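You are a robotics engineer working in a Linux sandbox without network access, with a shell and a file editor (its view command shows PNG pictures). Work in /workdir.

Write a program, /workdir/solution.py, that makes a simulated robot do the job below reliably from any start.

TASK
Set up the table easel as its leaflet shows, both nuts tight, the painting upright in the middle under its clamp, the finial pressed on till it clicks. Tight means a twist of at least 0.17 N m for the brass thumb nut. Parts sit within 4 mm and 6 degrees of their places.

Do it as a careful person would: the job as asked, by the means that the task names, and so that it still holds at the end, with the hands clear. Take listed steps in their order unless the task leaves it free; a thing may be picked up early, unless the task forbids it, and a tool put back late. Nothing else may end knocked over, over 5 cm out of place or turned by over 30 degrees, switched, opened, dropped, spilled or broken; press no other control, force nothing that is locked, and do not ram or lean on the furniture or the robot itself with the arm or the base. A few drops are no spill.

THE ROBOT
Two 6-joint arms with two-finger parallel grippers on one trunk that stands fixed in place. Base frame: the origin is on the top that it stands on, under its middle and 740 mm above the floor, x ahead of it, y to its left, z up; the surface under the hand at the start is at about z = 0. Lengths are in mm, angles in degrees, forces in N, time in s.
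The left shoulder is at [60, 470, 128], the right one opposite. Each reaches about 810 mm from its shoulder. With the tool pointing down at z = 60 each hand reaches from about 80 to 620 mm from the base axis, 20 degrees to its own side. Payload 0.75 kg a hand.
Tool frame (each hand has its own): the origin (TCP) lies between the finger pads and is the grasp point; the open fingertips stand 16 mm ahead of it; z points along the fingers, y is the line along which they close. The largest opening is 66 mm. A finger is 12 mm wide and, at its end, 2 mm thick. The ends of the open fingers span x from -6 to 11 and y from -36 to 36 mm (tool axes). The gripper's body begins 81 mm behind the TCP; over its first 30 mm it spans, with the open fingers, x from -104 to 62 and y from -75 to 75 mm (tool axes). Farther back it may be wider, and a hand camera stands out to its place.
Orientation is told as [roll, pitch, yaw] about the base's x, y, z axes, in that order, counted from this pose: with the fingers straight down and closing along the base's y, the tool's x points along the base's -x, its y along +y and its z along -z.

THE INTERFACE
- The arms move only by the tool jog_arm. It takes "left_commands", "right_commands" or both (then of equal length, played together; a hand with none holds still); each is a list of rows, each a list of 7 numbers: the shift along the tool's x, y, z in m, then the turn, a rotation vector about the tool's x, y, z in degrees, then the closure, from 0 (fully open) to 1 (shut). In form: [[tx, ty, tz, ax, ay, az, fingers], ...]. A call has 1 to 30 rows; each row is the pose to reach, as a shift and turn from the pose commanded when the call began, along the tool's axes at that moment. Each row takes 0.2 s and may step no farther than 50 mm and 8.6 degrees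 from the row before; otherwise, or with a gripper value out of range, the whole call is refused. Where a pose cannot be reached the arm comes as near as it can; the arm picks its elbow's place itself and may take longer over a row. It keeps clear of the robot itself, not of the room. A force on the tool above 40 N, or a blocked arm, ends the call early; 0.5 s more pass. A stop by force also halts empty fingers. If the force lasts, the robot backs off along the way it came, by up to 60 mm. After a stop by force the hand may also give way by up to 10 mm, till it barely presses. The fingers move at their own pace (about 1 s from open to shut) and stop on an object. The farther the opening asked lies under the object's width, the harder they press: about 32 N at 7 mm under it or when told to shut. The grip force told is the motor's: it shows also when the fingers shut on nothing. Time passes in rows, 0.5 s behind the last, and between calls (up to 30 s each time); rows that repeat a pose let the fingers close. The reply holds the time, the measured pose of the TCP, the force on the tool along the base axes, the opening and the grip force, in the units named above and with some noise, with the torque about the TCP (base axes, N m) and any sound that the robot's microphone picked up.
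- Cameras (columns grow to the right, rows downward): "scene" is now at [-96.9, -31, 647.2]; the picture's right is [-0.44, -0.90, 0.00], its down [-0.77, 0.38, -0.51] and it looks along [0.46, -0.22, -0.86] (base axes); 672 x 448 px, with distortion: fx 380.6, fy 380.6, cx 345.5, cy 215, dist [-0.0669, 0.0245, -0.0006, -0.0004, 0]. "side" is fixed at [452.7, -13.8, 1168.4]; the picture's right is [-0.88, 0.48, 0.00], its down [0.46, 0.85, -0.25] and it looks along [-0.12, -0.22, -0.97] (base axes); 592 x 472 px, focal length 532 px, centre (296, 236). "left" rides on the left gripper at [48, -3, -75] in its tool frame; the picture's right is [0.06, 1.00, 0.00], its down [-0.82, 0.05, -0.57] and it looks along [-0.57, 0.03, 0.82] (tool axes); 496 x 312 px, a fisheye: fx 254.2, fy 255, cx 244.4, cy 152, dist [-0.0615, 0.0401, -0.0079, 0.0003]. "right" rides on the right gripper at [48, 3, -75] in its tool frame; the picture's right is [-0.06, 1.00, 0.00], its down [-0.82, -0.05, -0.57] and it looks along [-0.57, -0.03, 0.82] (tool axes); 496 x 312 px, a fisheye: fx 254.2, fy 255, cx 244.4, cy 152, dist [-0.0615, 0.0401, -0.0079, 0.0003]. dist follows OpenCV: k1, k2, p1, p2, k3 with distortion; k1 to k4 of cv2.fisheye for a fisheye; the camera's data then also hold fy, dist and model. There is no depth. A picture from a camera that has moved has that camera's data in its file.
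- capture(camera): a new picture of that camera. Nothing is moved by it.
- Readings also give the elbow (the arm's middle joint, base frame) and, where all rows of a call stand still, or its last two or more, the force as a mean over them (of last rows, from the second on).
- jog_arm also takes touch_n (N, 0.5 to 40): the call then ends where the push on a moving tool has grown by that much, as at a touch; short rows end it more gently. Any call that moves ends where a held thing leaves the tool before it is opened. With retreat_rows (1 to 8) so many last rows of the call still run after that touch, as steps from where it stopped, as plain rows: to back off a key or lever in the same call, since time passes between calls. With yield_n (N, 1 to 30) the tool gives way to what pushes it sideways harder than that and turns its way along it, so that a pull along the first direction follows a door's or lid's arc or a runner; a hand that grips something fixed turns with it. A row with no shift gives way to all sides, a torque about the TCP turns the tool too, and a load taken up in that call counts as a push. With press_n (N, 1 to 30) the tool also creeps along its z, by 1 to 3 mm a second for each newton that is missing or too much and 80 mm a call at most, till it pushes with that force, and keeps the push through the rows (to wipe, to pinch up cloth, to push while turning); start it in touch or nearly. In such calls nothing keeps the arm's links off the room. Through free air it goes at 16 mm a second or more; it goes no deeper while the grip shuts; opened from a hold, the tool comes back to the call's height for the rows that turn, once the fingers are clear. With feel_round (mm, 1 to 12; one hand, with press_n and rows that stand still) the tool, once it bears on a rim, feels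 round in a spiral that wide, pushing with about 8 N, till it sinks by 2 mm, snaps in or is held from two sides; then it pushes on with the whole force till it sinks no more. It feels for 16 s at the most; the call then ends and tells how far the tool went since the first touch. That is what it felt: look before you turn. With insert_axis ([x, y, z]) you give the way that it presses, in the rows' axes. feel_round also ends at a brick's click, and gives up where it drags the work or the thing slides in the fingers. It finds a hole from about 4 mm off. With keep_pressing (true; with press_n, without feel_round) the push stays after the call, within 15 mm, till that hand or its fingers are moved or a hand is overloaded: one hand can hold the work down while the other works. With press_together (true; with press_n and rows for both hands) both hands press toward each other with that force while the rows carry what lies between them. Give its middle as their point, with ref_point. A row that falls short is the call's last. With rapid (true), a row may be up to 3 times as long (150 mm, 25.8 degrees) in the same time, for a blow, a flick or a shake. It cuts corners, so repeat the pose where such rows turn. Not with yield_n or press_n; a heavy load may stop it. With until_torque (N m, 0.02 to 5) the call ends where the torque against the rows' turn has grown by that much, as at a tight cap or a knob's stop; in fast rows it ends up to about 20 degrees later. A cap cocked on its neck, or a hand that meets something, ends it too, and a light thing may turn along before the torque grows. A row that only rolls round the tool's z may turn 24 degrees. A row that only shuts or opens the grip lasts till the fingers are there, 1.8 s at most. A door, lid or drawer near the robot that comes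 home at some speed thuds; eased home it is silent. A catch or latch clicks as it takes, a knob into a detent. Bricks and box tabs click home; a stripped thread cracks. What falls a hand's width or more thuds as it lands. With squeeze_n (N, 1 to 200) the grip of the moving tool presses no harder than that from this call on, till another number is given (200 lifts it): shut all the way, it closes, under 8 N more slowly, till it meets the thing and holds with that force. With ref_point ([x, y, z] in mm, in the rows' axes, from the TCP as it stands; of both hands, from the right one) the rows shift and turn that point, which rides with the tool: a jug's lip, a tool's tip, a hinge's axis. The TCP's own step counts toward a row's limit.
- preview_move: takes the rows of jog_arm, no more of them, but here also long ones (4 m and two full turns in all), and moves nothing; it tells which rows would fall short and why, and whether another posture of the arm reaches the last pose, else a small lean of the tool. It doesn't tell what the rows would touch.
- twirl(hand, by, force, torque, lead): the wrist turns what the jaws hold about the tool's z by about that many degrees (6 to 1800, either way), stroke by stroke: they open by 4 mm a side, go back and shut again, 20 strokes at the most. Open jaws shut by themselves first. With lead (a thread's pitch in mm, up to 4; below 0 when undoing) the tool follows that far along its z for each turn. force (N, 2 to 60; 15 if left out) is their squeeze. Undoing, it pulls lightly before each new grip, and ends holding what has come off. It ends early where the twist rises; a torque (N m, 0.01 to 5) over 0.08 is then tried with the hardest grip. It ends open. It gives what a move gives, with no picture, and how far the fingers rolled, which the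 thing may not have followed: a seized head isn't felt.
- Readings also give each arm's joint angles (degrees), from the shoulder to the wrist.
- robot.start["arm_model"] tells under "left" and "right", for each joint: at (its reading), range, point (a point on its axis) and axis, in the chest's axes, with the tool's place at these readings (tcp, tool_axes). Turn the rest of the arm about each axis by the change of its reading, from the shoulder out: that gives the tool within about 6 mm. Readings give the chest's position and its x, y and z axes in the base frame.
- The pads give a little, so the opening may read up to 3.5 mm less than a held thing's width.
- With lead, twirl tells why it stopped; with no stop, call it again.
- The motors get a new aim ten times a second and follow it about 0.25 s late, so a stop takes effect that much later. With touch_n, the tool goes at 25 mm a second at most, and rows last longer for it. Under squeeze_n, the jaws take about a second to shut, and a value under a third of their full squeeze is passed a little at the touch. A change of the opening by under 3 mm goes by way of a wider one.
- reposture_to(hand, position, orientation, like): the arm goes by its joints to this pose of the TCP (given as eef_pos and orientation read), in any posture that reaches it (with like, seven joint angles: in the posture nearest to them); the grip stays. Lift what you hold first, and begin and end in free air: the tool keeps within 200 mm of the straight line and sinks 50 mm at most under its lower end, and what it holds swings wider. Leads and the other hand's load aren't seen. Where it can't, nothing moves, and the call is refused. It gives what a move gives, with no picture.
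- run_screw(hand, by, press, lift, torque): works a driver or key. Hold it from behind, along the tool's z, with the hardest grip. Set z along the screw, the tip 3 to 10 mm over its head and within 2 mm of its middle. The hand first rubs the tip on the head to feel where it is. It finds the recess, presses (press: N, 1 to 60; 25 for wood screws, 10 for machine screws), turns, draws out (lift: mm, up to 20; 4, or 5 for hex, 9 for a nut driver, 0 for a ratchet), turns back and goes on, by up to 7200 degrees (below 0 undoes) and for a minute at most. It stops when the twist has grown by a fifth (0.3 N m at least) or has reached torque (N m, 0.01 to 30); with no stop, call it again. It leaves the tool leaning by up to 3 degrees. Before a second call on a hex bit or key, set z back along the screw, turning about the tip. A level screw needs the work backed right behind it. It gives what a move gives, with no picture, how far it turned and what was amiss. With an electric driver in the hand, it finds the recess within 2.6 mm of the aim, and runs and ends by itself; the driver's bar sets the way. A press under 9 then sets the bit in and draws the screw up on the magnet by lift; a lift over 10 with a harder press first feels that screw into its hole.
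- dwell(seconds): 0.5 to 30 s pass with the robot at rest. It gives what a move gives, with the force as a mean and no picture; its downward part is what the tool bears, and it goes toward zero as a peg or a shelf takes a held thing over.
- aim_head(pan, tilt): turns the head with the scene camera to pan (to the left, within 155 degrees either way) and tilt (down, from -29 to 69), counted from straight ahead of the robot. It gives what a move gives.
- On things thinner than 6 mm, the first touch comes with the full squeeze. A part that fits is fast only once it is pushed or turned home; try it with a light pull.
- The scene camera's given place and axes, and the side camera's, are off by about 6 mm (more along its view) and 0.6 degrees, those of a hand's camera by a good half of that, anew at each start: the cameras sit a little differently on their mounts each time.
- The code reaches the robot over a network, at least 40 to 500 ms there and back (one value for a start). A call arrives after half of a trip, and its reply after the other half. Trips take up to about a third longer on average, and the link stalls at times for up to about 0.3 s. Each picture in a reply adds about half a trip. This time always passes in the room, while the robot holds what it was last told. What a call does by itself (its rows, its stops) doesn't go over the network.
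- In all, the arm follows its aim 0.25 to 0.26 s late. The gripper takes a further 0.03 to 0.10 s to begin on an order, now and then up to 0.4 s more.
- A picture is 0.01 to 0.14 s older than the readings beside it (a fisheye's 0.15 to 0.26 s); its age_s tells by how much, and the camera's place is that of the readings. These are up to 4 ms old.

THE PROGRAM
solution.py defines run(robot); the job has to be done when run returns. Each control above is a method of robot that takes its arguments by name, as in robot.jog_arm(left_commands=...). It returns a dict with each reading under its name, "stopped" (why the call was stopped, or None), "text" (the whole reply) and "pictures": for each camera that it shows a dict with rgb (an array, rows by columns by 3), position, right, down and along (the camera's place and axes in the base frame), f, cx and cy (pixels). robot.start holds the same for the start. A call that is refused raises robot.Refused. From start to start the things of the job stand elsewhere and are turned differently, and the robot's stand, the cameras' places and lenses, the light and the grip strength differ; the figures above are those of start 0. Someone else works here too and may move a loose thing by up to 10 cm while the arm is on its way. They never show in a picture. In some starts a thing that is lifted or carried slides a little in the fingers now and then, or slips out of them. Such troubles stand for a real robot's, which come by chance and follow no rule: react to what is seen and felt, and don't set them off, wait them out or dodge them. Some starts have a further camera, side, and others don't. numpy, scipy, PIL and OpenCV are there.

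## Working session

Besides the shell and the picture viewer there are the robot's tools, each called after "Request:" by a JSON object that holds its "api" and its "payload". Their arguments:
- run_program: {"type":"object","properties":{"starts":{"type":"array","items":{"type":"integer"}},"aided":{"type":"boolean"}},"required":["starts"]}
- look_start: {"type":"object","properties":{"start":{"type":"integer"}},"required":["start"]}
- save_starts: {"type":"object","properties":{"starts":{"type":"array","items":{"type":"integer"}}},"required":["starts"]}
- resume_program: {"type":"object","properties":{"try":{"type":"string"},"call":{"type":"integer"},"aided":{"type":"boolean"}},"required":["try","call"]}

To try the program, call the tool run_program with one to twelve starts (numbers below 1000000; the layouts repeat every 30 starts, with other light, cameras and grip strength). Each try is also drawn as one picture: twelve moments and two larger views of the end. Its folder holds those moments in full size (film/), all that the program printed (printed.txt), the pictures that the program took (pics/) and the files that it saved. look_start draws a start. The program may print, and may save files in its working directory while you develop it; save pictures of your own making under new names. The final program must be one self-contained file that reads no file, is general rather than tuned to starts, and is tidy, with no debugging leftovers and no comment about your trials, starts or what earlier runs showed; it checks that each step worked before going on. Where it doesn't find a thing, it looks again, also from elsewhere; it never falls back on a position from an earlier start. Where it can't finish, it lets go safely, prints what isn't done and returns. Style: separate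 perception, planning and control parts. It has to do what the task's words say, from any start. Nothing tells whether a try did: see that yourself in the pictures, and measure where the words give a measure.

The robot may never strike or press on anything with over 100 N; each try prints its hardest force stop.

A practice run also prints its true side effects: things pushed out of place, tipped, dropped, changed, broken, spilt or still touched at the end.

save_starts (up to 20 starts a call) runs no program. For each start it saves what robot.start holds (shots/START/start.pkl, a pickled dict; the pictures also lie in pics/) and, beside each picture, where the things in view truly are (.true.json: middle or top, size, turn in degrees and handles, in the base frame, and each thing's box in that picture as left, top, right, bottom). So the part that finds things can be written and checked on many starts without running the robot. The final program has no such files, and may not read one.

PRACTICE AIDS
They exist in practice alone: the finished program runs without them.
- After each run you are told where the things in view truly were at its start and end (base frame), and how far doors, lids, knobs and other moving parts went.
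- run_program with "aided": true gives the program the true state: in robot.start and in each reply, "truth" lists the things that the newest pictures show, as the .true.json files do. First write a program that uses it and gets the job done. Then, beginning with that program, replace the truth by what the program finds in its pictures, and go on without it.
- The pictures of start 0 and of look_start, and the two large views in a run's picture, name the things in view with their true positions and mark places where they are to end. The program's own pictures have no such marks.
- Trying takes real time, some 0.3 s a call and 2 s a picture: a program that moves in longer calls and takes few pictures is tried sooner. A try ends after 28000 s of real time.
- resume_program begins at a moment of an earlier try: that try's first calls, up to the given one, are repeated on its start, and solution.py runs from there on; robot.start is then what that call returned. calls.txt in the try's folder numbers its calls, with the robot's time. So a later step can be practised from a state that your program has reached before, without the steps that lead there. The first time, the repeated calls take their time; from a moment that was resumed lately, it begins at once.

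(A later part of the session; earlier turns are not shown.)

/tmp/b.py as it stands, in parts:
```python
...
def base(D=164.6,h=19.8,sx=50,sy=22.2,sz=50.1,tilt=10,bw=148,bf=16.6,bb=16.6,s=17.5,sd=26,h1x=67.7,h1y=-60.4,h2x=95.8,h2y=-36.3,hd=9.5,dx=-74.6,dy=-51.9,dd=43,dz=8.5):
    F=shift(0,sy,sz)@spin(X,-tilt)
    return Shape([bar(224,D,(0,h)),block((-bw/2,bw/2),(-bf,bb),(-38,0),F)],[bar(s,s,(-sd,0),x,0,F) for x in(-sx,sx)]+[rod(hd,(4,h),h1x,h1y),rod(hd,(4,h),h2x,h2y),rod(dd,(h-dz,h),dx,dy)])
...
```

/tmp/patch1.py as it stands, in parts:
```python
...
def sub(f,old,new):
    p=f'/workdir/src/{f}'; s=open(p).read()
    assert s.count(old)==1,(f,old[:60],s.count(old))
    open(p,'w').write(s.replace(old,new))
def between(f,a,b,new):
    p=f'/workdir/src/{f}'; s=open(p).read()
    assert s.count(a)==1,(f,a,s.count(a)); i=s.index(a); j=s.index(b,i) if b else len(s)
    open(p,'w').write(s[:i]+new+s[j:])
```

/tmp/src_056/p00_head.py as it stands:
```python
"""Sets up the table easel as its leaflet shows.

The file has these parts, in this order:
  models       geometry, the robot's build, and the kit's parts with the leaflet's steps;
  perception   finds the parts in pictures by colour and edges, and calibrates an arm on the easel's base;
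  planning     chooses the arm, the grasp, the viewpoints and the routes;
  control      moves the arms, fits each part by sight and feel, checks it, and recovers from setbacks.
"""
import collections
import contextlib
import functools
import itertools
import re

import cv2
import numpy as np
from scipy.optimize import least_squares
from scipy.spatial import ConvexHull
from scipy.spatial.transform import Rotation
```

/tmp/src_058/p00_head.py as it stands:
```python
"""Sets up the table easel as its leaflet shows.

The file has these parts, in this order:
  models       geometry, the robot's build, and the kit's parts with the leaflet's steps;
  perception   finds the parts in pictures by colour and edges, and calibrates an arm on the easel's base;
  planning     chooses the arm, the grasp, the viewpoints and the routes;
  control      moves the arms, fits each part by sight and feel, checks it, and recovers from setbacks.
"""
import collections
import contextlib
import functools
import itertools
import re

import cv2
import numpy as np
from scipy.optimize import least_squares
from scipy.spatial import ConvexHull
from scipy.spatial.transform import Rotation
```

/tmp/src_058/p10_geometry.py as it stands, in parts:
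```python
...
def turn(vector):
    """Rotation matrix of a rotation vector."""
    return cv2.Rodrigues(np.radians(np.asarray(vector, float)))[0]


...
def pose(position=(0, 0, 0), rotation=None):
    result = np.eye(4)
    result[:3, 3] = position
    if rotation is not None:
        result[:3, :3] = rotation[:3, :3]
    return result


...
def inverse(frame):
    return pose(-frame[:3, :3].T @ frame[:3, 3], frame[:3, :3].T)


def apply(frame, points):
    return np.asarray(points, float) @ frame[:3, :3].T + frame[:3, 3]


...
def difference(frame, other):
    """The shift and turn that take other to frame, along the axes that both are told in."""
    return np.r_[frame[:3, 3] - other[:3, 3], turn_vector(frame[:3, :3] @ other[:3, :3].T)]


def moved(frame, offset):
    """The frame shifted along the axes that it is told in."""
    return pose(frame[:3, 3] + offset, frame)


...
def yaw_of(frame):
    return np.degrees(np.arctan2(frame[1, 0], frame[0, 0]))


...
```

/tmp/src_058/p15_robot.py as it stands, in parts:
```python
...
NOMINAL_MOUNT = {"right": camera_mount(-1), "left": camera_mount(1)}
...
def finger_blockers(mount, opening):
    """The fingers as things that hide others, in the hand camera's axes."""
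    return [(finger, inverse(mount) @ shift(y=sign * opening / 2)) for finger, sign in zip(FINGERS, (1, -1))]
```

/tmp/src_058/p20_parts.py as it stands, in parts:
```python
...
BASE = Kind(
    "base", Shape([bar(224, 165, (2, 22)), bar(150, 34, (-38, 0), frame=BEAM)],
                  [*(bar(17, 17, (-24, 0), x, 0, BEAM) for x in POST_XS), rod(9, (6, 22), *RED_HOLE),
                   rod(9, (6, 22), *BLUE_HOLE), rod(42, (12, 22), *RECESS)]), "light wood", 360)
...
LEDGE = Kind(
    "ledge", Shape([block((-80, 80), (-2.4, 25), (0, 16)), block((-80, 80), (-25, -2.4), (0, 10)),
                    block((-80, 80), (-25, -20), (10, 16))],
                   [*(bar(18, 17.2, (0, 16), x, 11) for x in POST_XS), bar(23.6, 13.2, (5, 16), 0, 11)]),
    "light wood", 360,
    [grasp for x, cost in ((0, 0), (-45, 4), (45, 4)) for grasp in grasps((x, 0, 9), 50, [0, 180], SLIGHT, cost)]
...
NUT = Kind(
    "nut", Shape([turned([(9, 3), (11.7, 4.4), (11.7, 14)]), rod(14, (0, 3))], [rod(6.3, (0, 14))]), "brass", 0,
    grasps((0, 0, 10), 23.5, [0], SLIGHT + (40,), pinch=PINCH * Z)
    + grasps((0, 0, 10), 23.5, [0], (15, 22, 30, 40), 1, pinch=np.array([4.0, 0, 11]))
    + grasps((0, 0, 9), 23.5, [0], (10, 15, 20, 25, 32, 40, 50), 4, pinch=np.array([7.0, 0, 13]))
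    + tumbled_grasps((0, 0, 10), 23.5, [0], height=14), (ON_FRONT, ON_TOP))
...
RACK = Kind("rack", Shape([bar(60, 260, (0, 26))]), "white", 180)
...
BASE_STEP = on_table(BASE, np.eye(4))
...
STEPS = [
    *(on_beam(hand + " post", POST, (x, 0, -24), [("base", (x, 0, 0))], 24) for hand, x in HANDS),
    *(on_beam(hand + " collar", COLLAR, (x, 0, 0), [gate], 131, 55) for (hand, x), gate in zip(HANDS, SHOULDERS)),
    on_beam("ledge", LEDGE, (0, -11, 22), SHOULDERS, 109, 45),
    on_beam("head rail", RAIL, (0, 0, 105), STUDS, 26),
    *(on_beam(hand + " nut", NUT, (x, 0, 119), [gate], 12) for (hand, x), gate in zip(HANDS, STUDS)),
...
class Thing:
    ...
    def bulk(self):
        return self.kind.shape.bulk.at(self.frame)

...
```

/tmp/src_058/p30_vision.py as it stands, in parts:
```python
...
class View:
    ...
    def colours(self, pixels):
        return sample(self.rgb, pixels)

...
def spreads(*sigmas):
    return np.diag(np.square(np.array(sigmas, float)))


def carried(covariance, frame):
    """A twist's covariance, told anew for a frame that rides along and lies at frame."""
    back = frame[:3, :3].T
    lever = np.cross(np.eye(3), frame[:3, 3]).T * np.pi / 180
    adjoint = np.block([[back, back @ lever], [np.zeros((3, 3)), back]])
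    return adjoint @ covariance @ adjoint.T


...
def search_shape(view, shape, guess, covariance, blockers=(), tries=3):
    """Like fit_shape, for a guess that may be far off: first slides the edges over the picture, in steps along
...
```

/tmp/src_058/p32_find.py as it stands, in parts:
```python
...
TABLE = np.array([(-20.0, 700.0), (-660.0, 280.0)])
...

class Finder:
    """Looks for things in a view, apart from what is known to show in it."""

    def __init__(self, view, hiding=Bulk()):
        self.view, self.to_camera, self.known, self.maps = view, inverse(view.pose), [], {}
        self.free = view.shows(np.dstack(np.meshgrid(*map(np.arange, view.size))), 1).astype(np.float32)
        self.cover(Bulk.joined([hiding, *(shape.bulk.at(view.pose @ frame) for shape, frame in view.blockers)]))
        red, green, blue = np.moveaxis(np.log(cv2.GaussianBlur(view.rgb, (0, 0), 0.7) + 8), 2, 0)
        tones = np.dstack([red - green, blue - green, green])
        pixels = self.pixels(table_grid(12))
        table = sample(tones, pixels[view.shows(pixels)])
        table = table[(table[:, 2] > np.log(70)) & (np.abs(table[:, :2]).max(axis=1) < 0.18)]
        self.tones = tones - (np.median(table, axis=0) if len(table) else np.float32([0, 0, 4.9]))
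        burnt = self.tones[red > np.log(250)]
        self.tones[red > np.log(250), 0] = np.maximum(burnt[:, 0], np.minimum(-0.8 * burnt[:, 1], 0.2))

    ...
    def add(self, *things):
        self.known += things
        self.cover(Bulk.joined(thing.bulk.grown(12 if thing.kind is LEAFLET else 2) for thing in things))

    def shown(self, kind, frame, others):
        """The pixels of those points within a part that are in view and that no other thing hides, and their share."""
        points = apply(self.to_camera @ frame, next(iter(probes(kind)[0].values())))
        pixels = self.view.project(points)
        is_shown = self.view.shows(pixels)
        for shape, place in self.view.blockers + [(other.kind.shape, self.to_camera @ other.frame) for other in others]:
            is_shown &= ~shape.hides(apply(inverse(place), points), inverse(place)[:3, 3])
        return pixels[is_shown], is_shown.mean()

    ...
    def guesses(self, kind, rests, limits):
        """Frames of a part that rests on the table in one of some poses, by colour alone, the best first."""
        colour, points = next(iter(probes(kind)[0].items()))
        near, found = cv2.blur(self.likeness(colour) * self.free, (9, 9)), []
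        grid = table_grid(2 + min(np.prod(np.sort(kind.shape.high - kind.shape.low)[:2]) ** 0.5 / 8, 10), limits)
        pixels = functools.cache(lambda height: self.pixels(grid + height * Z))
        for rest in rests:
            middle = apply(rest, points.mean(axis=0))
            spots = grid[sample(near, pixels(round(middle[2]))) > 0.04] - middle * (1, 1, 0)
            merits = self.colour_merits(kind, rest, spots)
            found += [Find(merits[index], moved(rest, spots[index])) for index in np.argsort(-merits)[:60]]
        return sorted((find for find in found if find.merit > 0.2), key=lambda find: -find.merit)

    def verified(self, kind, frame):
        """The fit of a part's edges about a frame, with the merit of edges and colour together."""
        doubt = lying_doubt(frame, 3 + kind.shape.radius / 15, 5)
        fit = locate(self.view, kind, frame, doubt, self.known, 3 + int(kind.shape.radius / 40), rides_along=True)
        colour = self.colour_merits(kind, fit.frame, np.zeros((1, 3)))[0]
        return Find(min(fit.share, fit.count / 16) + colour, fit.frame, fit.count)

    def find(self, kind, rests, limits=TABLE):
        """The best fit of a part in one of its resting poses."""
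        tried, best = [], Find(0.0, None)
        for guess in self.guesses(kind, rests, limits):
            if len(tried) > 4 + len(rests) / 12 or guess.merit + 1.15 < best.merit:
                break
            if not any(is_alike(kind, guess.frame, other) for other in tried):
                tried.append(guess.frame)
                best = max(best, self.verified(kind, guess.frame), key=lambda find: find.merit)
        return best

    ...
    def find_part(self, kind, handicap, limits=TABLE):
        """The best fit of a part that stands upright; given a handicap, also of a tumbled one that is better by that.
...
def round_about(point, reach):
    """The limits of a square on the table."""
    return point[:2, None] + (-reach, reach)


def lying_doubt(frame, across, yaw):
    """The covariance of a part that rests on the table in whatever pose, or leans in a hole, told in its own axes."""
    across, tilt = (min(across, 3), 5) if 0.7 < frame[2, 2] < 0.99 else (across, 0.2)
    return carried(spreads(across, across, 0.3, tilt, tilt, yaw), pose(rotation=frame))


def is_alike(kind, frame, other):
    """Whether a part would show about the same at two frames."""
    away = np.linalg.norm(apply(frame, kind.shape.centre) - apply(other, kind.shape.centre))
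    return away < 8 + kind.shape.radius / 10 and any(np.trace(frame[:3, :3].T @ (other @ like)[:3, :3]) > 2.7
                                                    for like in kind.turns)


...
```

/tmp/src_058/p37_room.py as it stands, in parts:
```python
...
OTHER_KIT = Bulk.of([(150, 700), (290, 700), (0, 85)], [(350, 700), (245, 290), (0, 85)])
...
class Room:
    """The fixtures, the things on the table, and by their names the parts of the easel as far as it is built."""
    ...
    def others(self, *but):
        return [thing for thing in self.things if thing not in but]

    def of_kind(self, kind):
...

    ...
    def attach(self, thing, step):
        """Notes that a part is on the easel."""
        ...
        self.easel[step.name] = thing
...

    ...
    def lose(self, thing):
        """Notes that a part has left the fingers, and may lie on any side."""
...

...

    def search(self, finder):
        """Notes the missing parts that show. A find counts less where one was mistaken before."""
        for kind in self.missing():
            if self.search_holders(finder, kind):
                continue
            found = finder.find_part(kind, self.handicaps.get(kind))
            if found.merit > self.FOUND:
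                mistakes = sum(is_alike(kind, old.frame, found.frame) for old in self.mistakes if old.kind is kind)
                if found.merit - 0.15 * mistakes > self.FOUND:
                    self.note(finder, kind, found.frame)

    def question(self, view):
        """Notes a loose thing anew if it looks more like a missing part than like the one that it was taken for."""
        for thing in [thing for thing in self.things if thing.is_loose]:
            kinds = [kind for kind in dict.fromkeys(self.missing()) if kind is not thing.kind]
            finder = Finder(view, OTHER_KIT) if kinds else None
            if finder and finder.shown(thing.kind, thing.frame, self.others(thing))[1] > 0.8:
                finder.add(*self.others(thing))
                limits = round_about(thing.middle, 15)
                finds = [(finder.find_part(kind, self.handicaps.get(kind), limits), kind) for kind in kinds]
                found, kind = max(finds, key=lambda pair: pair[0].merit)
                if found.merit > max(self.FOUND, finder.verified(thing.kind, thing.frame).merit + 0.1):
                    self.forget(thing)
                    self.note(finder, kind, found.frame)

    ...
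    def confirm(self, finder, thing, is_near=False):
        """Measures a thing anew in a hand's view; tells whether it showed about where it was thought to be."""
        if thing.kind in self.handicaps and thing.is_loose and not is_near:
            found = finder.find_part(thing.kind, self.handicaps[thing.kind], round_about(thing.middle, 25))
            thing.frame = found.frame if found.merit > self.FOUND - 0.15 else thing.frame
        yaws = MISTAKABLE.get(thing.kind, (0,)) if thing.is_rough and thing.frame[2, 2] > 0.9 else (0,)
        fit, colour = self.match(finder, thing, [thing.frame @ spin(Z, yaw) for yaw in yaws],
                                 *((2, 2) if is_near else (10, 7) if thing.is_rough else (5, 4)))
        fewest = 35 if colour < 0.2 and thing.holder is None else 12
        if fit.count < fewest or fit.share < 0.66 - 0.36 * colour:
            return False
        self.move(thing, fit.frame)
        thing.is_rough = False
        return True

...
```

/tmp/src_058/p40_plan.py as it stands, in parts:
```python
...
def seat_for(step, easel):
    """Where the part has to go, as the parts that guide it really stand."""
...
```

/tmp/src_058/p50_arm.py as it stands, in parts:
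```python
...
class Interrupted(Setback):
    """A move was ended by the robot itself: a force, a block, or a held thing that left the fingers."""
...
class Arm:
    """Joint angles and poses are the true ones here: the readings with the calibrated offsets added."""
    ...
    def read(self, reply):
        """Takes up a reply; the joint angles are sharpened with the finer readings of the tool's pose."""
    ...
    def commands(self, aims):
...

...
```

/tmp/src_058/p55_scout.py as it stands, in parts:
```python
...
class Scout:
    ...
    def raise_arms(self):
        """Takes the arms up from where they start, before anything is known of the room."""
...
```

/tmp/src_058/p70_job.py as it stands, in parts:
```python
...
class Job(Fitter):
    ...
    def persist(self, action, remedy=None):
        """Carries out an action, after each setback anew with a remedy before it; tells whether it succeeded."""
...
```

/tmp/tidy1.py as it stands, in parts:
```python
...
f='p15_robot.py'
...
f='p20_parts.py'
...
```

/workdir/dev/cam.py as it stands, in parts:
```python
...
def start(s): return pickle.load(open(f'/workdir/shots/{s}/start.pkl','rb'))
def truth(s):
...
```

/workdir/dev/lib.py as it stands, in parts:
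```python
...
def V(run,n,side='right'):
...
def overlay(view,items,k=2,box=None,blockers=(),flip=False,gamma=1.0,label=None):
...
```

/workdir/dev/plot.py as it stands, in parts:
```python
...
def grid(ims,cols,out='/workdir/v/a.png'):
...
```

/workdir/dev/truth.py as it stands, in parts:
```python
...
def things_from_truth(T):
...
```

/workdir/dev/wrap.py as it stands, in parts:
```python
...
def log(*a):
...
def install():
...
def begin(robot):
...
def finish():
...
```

```bash
cd /workdir && python3 - <<'EOF'
exec(open('/tmp/patch1.py').read())
sub('p00_head.py','import contextlib\n','import contextlib\nimport copy\n')
sub('p00_head.py','import least_squares','import least_squares, linprog')
sub('p32_find.py','''class Finder:
    """Looks for things in a view, apart from what is known to show in it."""
''','''class Ground:
    """The table with those of some things that are low enough for a fallen part to lie or lean on."""

    def __init__(self, things=()):
        slabs = ((thing.bulk.frames[0], thing.bulk.halves[0]) for thing in things)
        self.slabs = [(frame, half) for frame, half in slabs if frame[2, 2] > 0.99 and frame[2, 3] + half[2] < 30]

    def heights(self, points, margin=0.0):
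        heights = np.zeros(len(points))
        for frame, half in self.slabs:
            is_over = np.all(np.abs(apply(inverse(frame), points)[:, :2]) < half[:2] + margin, axis=1)
            heights = np.maximum(heights, is_over * (frame[2, 3] + half[2]))
        return heights

    def settled(self, kind, frame, margin):
        """The frame, tilted and raised so that the part's middle lies as low as the ground lets it."""
        for _ in range(3):
            points, middle = apply(frame, kind.shape.points), apply(frame, kind.shape.centre)
            rates = np.c_[np.ones(len(points)), np.radians(np.cross(points - middle, Z)[:, :2])]
            rise, *tilt = linprog((1, 0, 0), -rates, points[:, 2] - self.heights(points, margin),
                                  bounds=[(None, None), (-15, 15), (-15, 15)]).x
            frame = pose(middle + rise * Z, turn(np.r_[tilt, 0])) @ moved(frame, -middle)
        return frame

    def leanings(self, kind, frame):
        """The frames in which a long part, that seems to lie level at a frame, may lean on something."""
        frames = (self.settled(kind, frame, margin) for margin in (2, 9) if self.slabs and kind.shape.radius > 30)
        return [other for other in frames if np.linalg.norm(difference(other, frame)[3:]) > 3]


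class Finder:
    """Looks for things in a view, apart from what is known to show in it."""
''')
sub('p32_find.py','''        red, green, blue = np.moveaxis(''','''        self.unhidden, self.ground = self.free.copy(), Ground()
        red, green, blue = np.moveaxis(''')
sub('p32_find.py','''    def shown(self, kind, frame, others):''','''    def for_fallen(self, kind, things):
        """A finder that also looks on top of some things for a part, and tells it from a holder by its colour."""
        finder = copy.copy(self)
        finder.free, finder.ground = self.unhidden.copy(), Ground(things)
        finder.known = [thing for thing in things
                        if thing.kind in (BASE, RACK) and thing.kind.colours[0] != kind.colours[0]]
        finder.add(*(thing for thing in things if thing not in finder.known))
        return finder

    def shown(self, kind, frame, others):''')
sub('p32_find.py','''        pixels = functools.cache(lambda height''','''        grid[:, 2] = self.ground.heights(grid)
        pixels = functools.cache(lambda height''')
sub('p32_find.py','"""Frames of a part that rests on the table in one','"""Frames of a part that rests on the ground in one')
sub('p32_find.py','''                best = max(best, self.verified(kind, guess.frame), key=lambda find: find.merit)
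''','''                frames = [guess.frame, *self.ground.leanings(kind, guess.frame)]
                best = max(best, *(self.verified(kind, frame) for frame in frames), key=lambda find: find.merit)
''')
between('p32_find.py','def lying_doubt','def is_alike','''def lying_doubt(frame, across, yaw):
    """The covariance of a part that lies level in whatever pose, or that leans, told in its own axes."""
    across, height, tilt = (min(across, 3), 1, 5) if 0.7 < abs(frame[2, 2]) < 0.99 else (across, 0.3, 0.2)
    return carried(spreads(across, across, height, tilt, tilt, yaw), pose(rotation=frame))


''')
sub('p37_room.py','''    def search(self, finder):''','''    def find_part(self, finder, kind, near=None):
        """The best fit of a part in the poses that it may have got into; anywhere, or in the stead of a thing."""
        handicap = self.handicaps.get(kind)
        if handicap == self.FALLEN:
            finder = finder.for_fallen(kind, self.others(near))
        return finder.find_part(kind, handicap, round_about(near.middle, 25) if near else TABLE)

    def search(self, finder):''')
sub('p37_room.py','found = finder.find_part(kind, self.handicaps.get(kind))\n','found = self.find_part(finder, kind)\n')
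sub('p37_room.py','''                limits = round_about(thing.middle, 15)
                finds = [(finder.find_part(kind, self.handicaps.get(kind), limits), kind) for kind in kinds]
''','''                finds = [(self.find_part(finder, kind, thing, 15), kind) for kind in kinds]
''')
sub('p37_room.py','found = finder.find_part(thing.kind, self.handicaps[thing.kind], round_about(thing.middle, 25))','found = self.find_part(finder, thing.kind, thing, 25)')
sub('p37_room.py','kind, near=None):','kind, near=None, reach=0):')
sub('p37_room.py','round_about(near.middle, 25) if','round_about(near.middle, reach) if')
EOF
cat > dev/t_lean.py <<'EOF'
import sys,time; sys.path.insert(0,'/workdir/dev')
from lib import *
from truth import things_from_truth
room=Room(); room.things=things_from_truth(C.truth(6)); base=room.of_kind(BASE)[0]; base.step=BASE_STEP; room.easel['base']=base
for st in STEPS[:4]:
    th=[t for t in room.of_kind(st.kind) if t.step is None][0]; th.frame=seat_for(st,room.easel); room.attach(th,st)
room.lose(room.of_kind(LEDGE)[0]); ims=[]
for n in (201,203,206,208,211,232,234,237,240):
    v=V('058_start636',n); v.blockers=finger_blockers(NOMINAL_MOUNT['right'],66)
    g=inverse(v.pose)@base.frame; f=search_shape(v,BASE.shape,g,carried(spreads(6,6,4,2.5,2.5,2.5),g),v.blockers,8); v.pose=base.frame@inverse(f.frame)
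    F=Finder(v,OTHER_KIT); F.add(*room.things); t=time.time(); r=room.find_part(F,LEDGE); t=time.time()-t; o=F.find_part(LEDGE,.04)
    print(n,'base %.2f'%f.share,'old %.2f'%o.merit,'new %.2f/%d'%(r.merit,r.edges),None if r.frame is None else (apply(r.frame,LEDGE.shape.centre).round(1),round(yaw_of(r.frame)),r.frame[:3,2].round(2)),'%.1fs'%t)
    ims.append(cv2.resize(overlay(v,[(LEDGE.shape,inverse(v.pose)@r.frame)] if r.merit else [],2,flip=True,label=str(n),blockers=v.blockers),(420,264),interpolation=cv2.INTER_AREA))
cv2.imwrite('v/a.png',np.vstack([np.hstack(ims[i:i+3]) for i in (0,3,6)]))
EOF
python3 dev/t_lean.py | sed 's/array//g'
```

```text
201 base 0.72 old 1.18 new 1.76/269 (([ 208. , -153.1,   19.9]), -92, ([-0.48,  0.  ,  0.88])) 12.8s
203 base 0.71 old 1.20 new 1.13/151 (([ 206.8, -184.5,   21.9]), -92, ([-0.52,  0.1 ,  0.85])) 16.1s
206 base 0.67 old 1.21 new 1.87/465 (([ 208.1, -153.5,   19.3]), -92, ([-0.48,  0.02,  0.88])) 13.0s
208 base 0.82 old 1.40 new 1.80/465 (([ 208.8, -153.2,   19.1]), -92, ([-0.49,  0.03,  0.87])) 14.4s
211 base 0.82 old 1.14 new 1.64/217 (([ 208.9, -153.8,   18.6]), -92, ([-0.49,  0.01,  0.87])) 17.4s
232 base 0.82 old 1.01 new 1.61/223 (([ 207.1, -153.2,   19.1]), -92, ([-0.46, -0.01,  0.89])) 15.1s
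234 base 0.74 old 0.73 new 0.99/140 (([ 207.8, -135.7,   20.5]), -92, ([-0.48,  0.02,  0.88])) 11.5s
237 base 0.81 old 1.22 new 1.76/423 (([ 206.4, -153.5,   22.1]), -92, ([-0.47,  0.04,  0.88])) 14.3s
240 base 0.79 old 1.16 new 1.67/422 (([ 207.8, -153.4,   19.9]), -92, ([-0.48,  0.02,  0.88])) 14.9s
```

```bash
cd /workdir && python3 - <<'EOF'
exec(open('/tmp/patch1.py').read())
between('p32_find.py','    def settled(self','class Finder','''    def settled(self, kind, frame, margin):
        """The frame, tilted and raised so that the part's middle lies as low as the ground lets it."""
        underside = kind.shape.points[(kind.shape.points - kind.shape.centre) @ frame[2, :3] < 0]
        for _ in range(3 if np.ptp(self.heights(apply(frame, underside), margin)) else 0):
            points, middle = apply(frame, underside), apply(frame, kind.shape.centre)
            rates = np.c_[np.ones(len(points)), np.radians(np.cross(points - middle, Z)[:, :2])]
            rise, *tilt = linprog((1, 0, 0), -rates, points[:, 2] - self.heights(points, margin),
                                  bounds=[(None, None), (-15, 15), (-15, 15)]).x
            frame = pose(middle + rise * Z, turn(np.r_[tilt, 0])) @ moved(frame, -middle)
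        return frame

    def leanings(self, kind, frame):
        """The frames in which a long part, that seems to lie level at a frame, may lean on something."""
        frames = (self.settled(kind, frame, margin) for margin in (2, 9) if kind.shape.radius > 30)
        return [other for other in frames if np.linalg.norm(difference(other, frame)[3:]) > 3]


''')
EOF
python3 dev/t_lean.py | sed 's/array//g' | cut -c1-130 | head -4
cat > dev/drops.py <<'EOF'
import wrap as W, traceback
from lib import *
def go(robot,plan):
    W.install(); job=W.begin(robot); rng=np.random.default_rng(int(np.asarray(robot.start['pictures']['scene']['rgb']).sum())%100000); left={}; armed=[False]
    b0=Job.bring
    def bring(j,arm,st):
        armed[0]=left.get(st.name,0)>0; left[st.name]=left.get(st.name,0)-1
        try: return b0(j,arm,st)
        finally: armed[0]=False
    Job.bring=bring; j0=Arm.jog
    def jog(a,aims,**o):
        if armed[0] and a.held and len(aims)>8:
            armed[0]=False; k=int(rng.integers(3,min(15,len(aims)-3))); part=aims[:k+3]; c=a.commands(part)
            for row in c[a.side+'_commands'][k:]: row[6]=float(1-(a.width+7)/66)
            a.read(a.robot.jog_arm(**c)); a.aim=part[-1]; W.log('INJECTED',k,part[k][:3,3].round()); raise Interrupted('injected drop')
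        return j0(a,aims,**o)
    Arm.jog=jog
    i0=Job.inspect
    Job.inspect=lambda j,arm,th: True if th.kind is NUT else i0(j,arm,th)
    Job.screw_on=lambda j,arm: None
    try:
        job.raise_arms(); job.persist(job.survey)
        for i,n in plan:
            st=STEPS[i]; left[st.name]=n; job.persist(functools.partial(job.mount,st),functools.partial(job.recover,st))
            W.log('RESULT',st.name,st.name in job.done)
            if st.name not in job.easel: job.persist(functools.partial(job.give_up,st))
    except Exception: W.log(traceback.format_exc()[-900:])
    W.finish()
EOF
cat > solution.py <<'EOF'
import sys; sys.path.insert(0,'/workdir/dev')
import drops
def run(robot):
    drops.go(robot,[(0,0),(1,0),(2,0),(3,0),(4,1),(5,0),(6,1),(7,1),(12,1)])
EOF
python3 -c "import solution"; sed -n 60,66p dev/wrap.py | cut -c1-220; grep -n "find" dev/wrap.py | cut -c1-220
```

```text
201 base 0.72 old 1.18 new 1.76/269 (([ 208. , -153.1,   19.9]), -92, ([-0.48,  0.  ,  0.88])) 10.9s
203 base 0.71 old 1.20 new 1.13/151 (([ 206.8, -184.5,   21.9]), -92, ([-0.52,  0.1 ,  0.85])) 15.2s
206 base 0.67 old 1.21 new 1.87/465 (([ 208.1, -153.5,   19.3]), -92, ([-0.48,  0.02,  0.88])) 13.1s
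208 base 0.82 old 1.40 new 1.80/465 (([ 208.8, -153.2,   19.1]), -92, ([-0.49,  0.03,  0.87])) 14.5s
    m0_=Job.mount
    def mount(j,st):
        i=[s.name for s in STEPS].index(st.name)
        if getattr(P,'step',None)!=i: P.step=i; save(j,i); log('STEP',i,st.name)
        m0_(j,st)
    Job.mount=mount
    traced(Scout,'survey',lambda j,r:log('missing',[k.name for k in j.room.missing()],'rough',[t.kind.name for t in j.room.things if t.is_rough and not t.holder],'wall',j.room.wall[1,3].round(),j.room.wall_margin))
71:    ff=Finder.find
72:    def find(f,kind,*a):
75:            log('  find',kind.name,r.merit,r.frame[:3,3].round(),round(yaw_of(r.frame)),'up',r.frame[2,:3])
79:    Finder.find=find
```

```bash
cd /workdir; ls; wc -l src/p*.py solution.py; cat dev/drops.py; cat dev/mkreal.sh
```

```text
dev
pics
runs
shots
solution.py
src
src_bak_0300
start0
v
    20 src/p00_head.py
   311 src/p10_geometry.py
   129 src/p15_robot.py
   204 src/p20_parts.py
   281 src/p30_vision.py
   256 src/p32_find.py
    64 src/p35_calib.py
   231 src/p37_room.py
   407 src/p40_plan.py
   224 src/p50_arm.py
   189 src/p55_scout.py
   345 src/p60_fitter.py
   120 src/p70_job.py
     4 solution.py
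  2785 total
import wrap as W, traceback
from lib import *
def go(robot,plan):
    W.install(); job=W.begin(robot); rng=np.random.default_rng(int(np.asarray(robot.start['pictures']['scene']['rgb']).sum())%100000); left={}; armed=[False]
    b0=Job.bring
    def bring(j,arm,st):
        armed[0]=left.get(st.name,0)>0; left[st.name]=left.get(st.name,0)-1
        try: return b0(j,arm,st)
        finally: armed[0]=False
    Job.bring=bring; j0=Arm.jog
    def jog(a,aims,**o):
        if armed[0] and a.held and len(aims)>8:
            armed[0]=False; k=int(rng.integers(3,min(15,len(aims)-3))); part=aims[:k+3]; c=a.commands(part)
            for row in c[a.side+'_commands'][k:]: row[6]=float(1-(a.width+7)/66)
            a.read(a.robot.jog_arm(**c)); a.aim=part[-1]; W.log('INJECTED',k,part[k][:3,3].round()); raise Interrupted('injected drop')
        return j0(a,aims,**o)
    Arm.jog=jog
    i0=Job.inspect
    Job.inspect=lambda j,arm,th: True if th.kind is NUT else i0(j,arm,th)
    Job.screw_on=lambda j,arm: None
    try:
        job.raise_arms(); job.persist(job.survey)
        for i,n in plan:
            st=STEPS[i]; left[st.name]=n; job.persist(functools.partial(job.mount,st),functools.partial(job.recover,st))
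            W.log('RESULT',st.name,st.name in job.done)
            if st.name not in job.easel: job.persist(functools.partial(job.give_up,st))
    except Exception: W.log(traceback.format_exc()[-900:])
    W.finish()
#!/bin/bash
python3 - <<'PY'
import glob
open('/workdir/solution.py','w').write('\n\n\n'.join(open(f).read().strip('\n') for f in sorted(glob.glob('/workdir/src/p*.py')))+'\n')
PY
```

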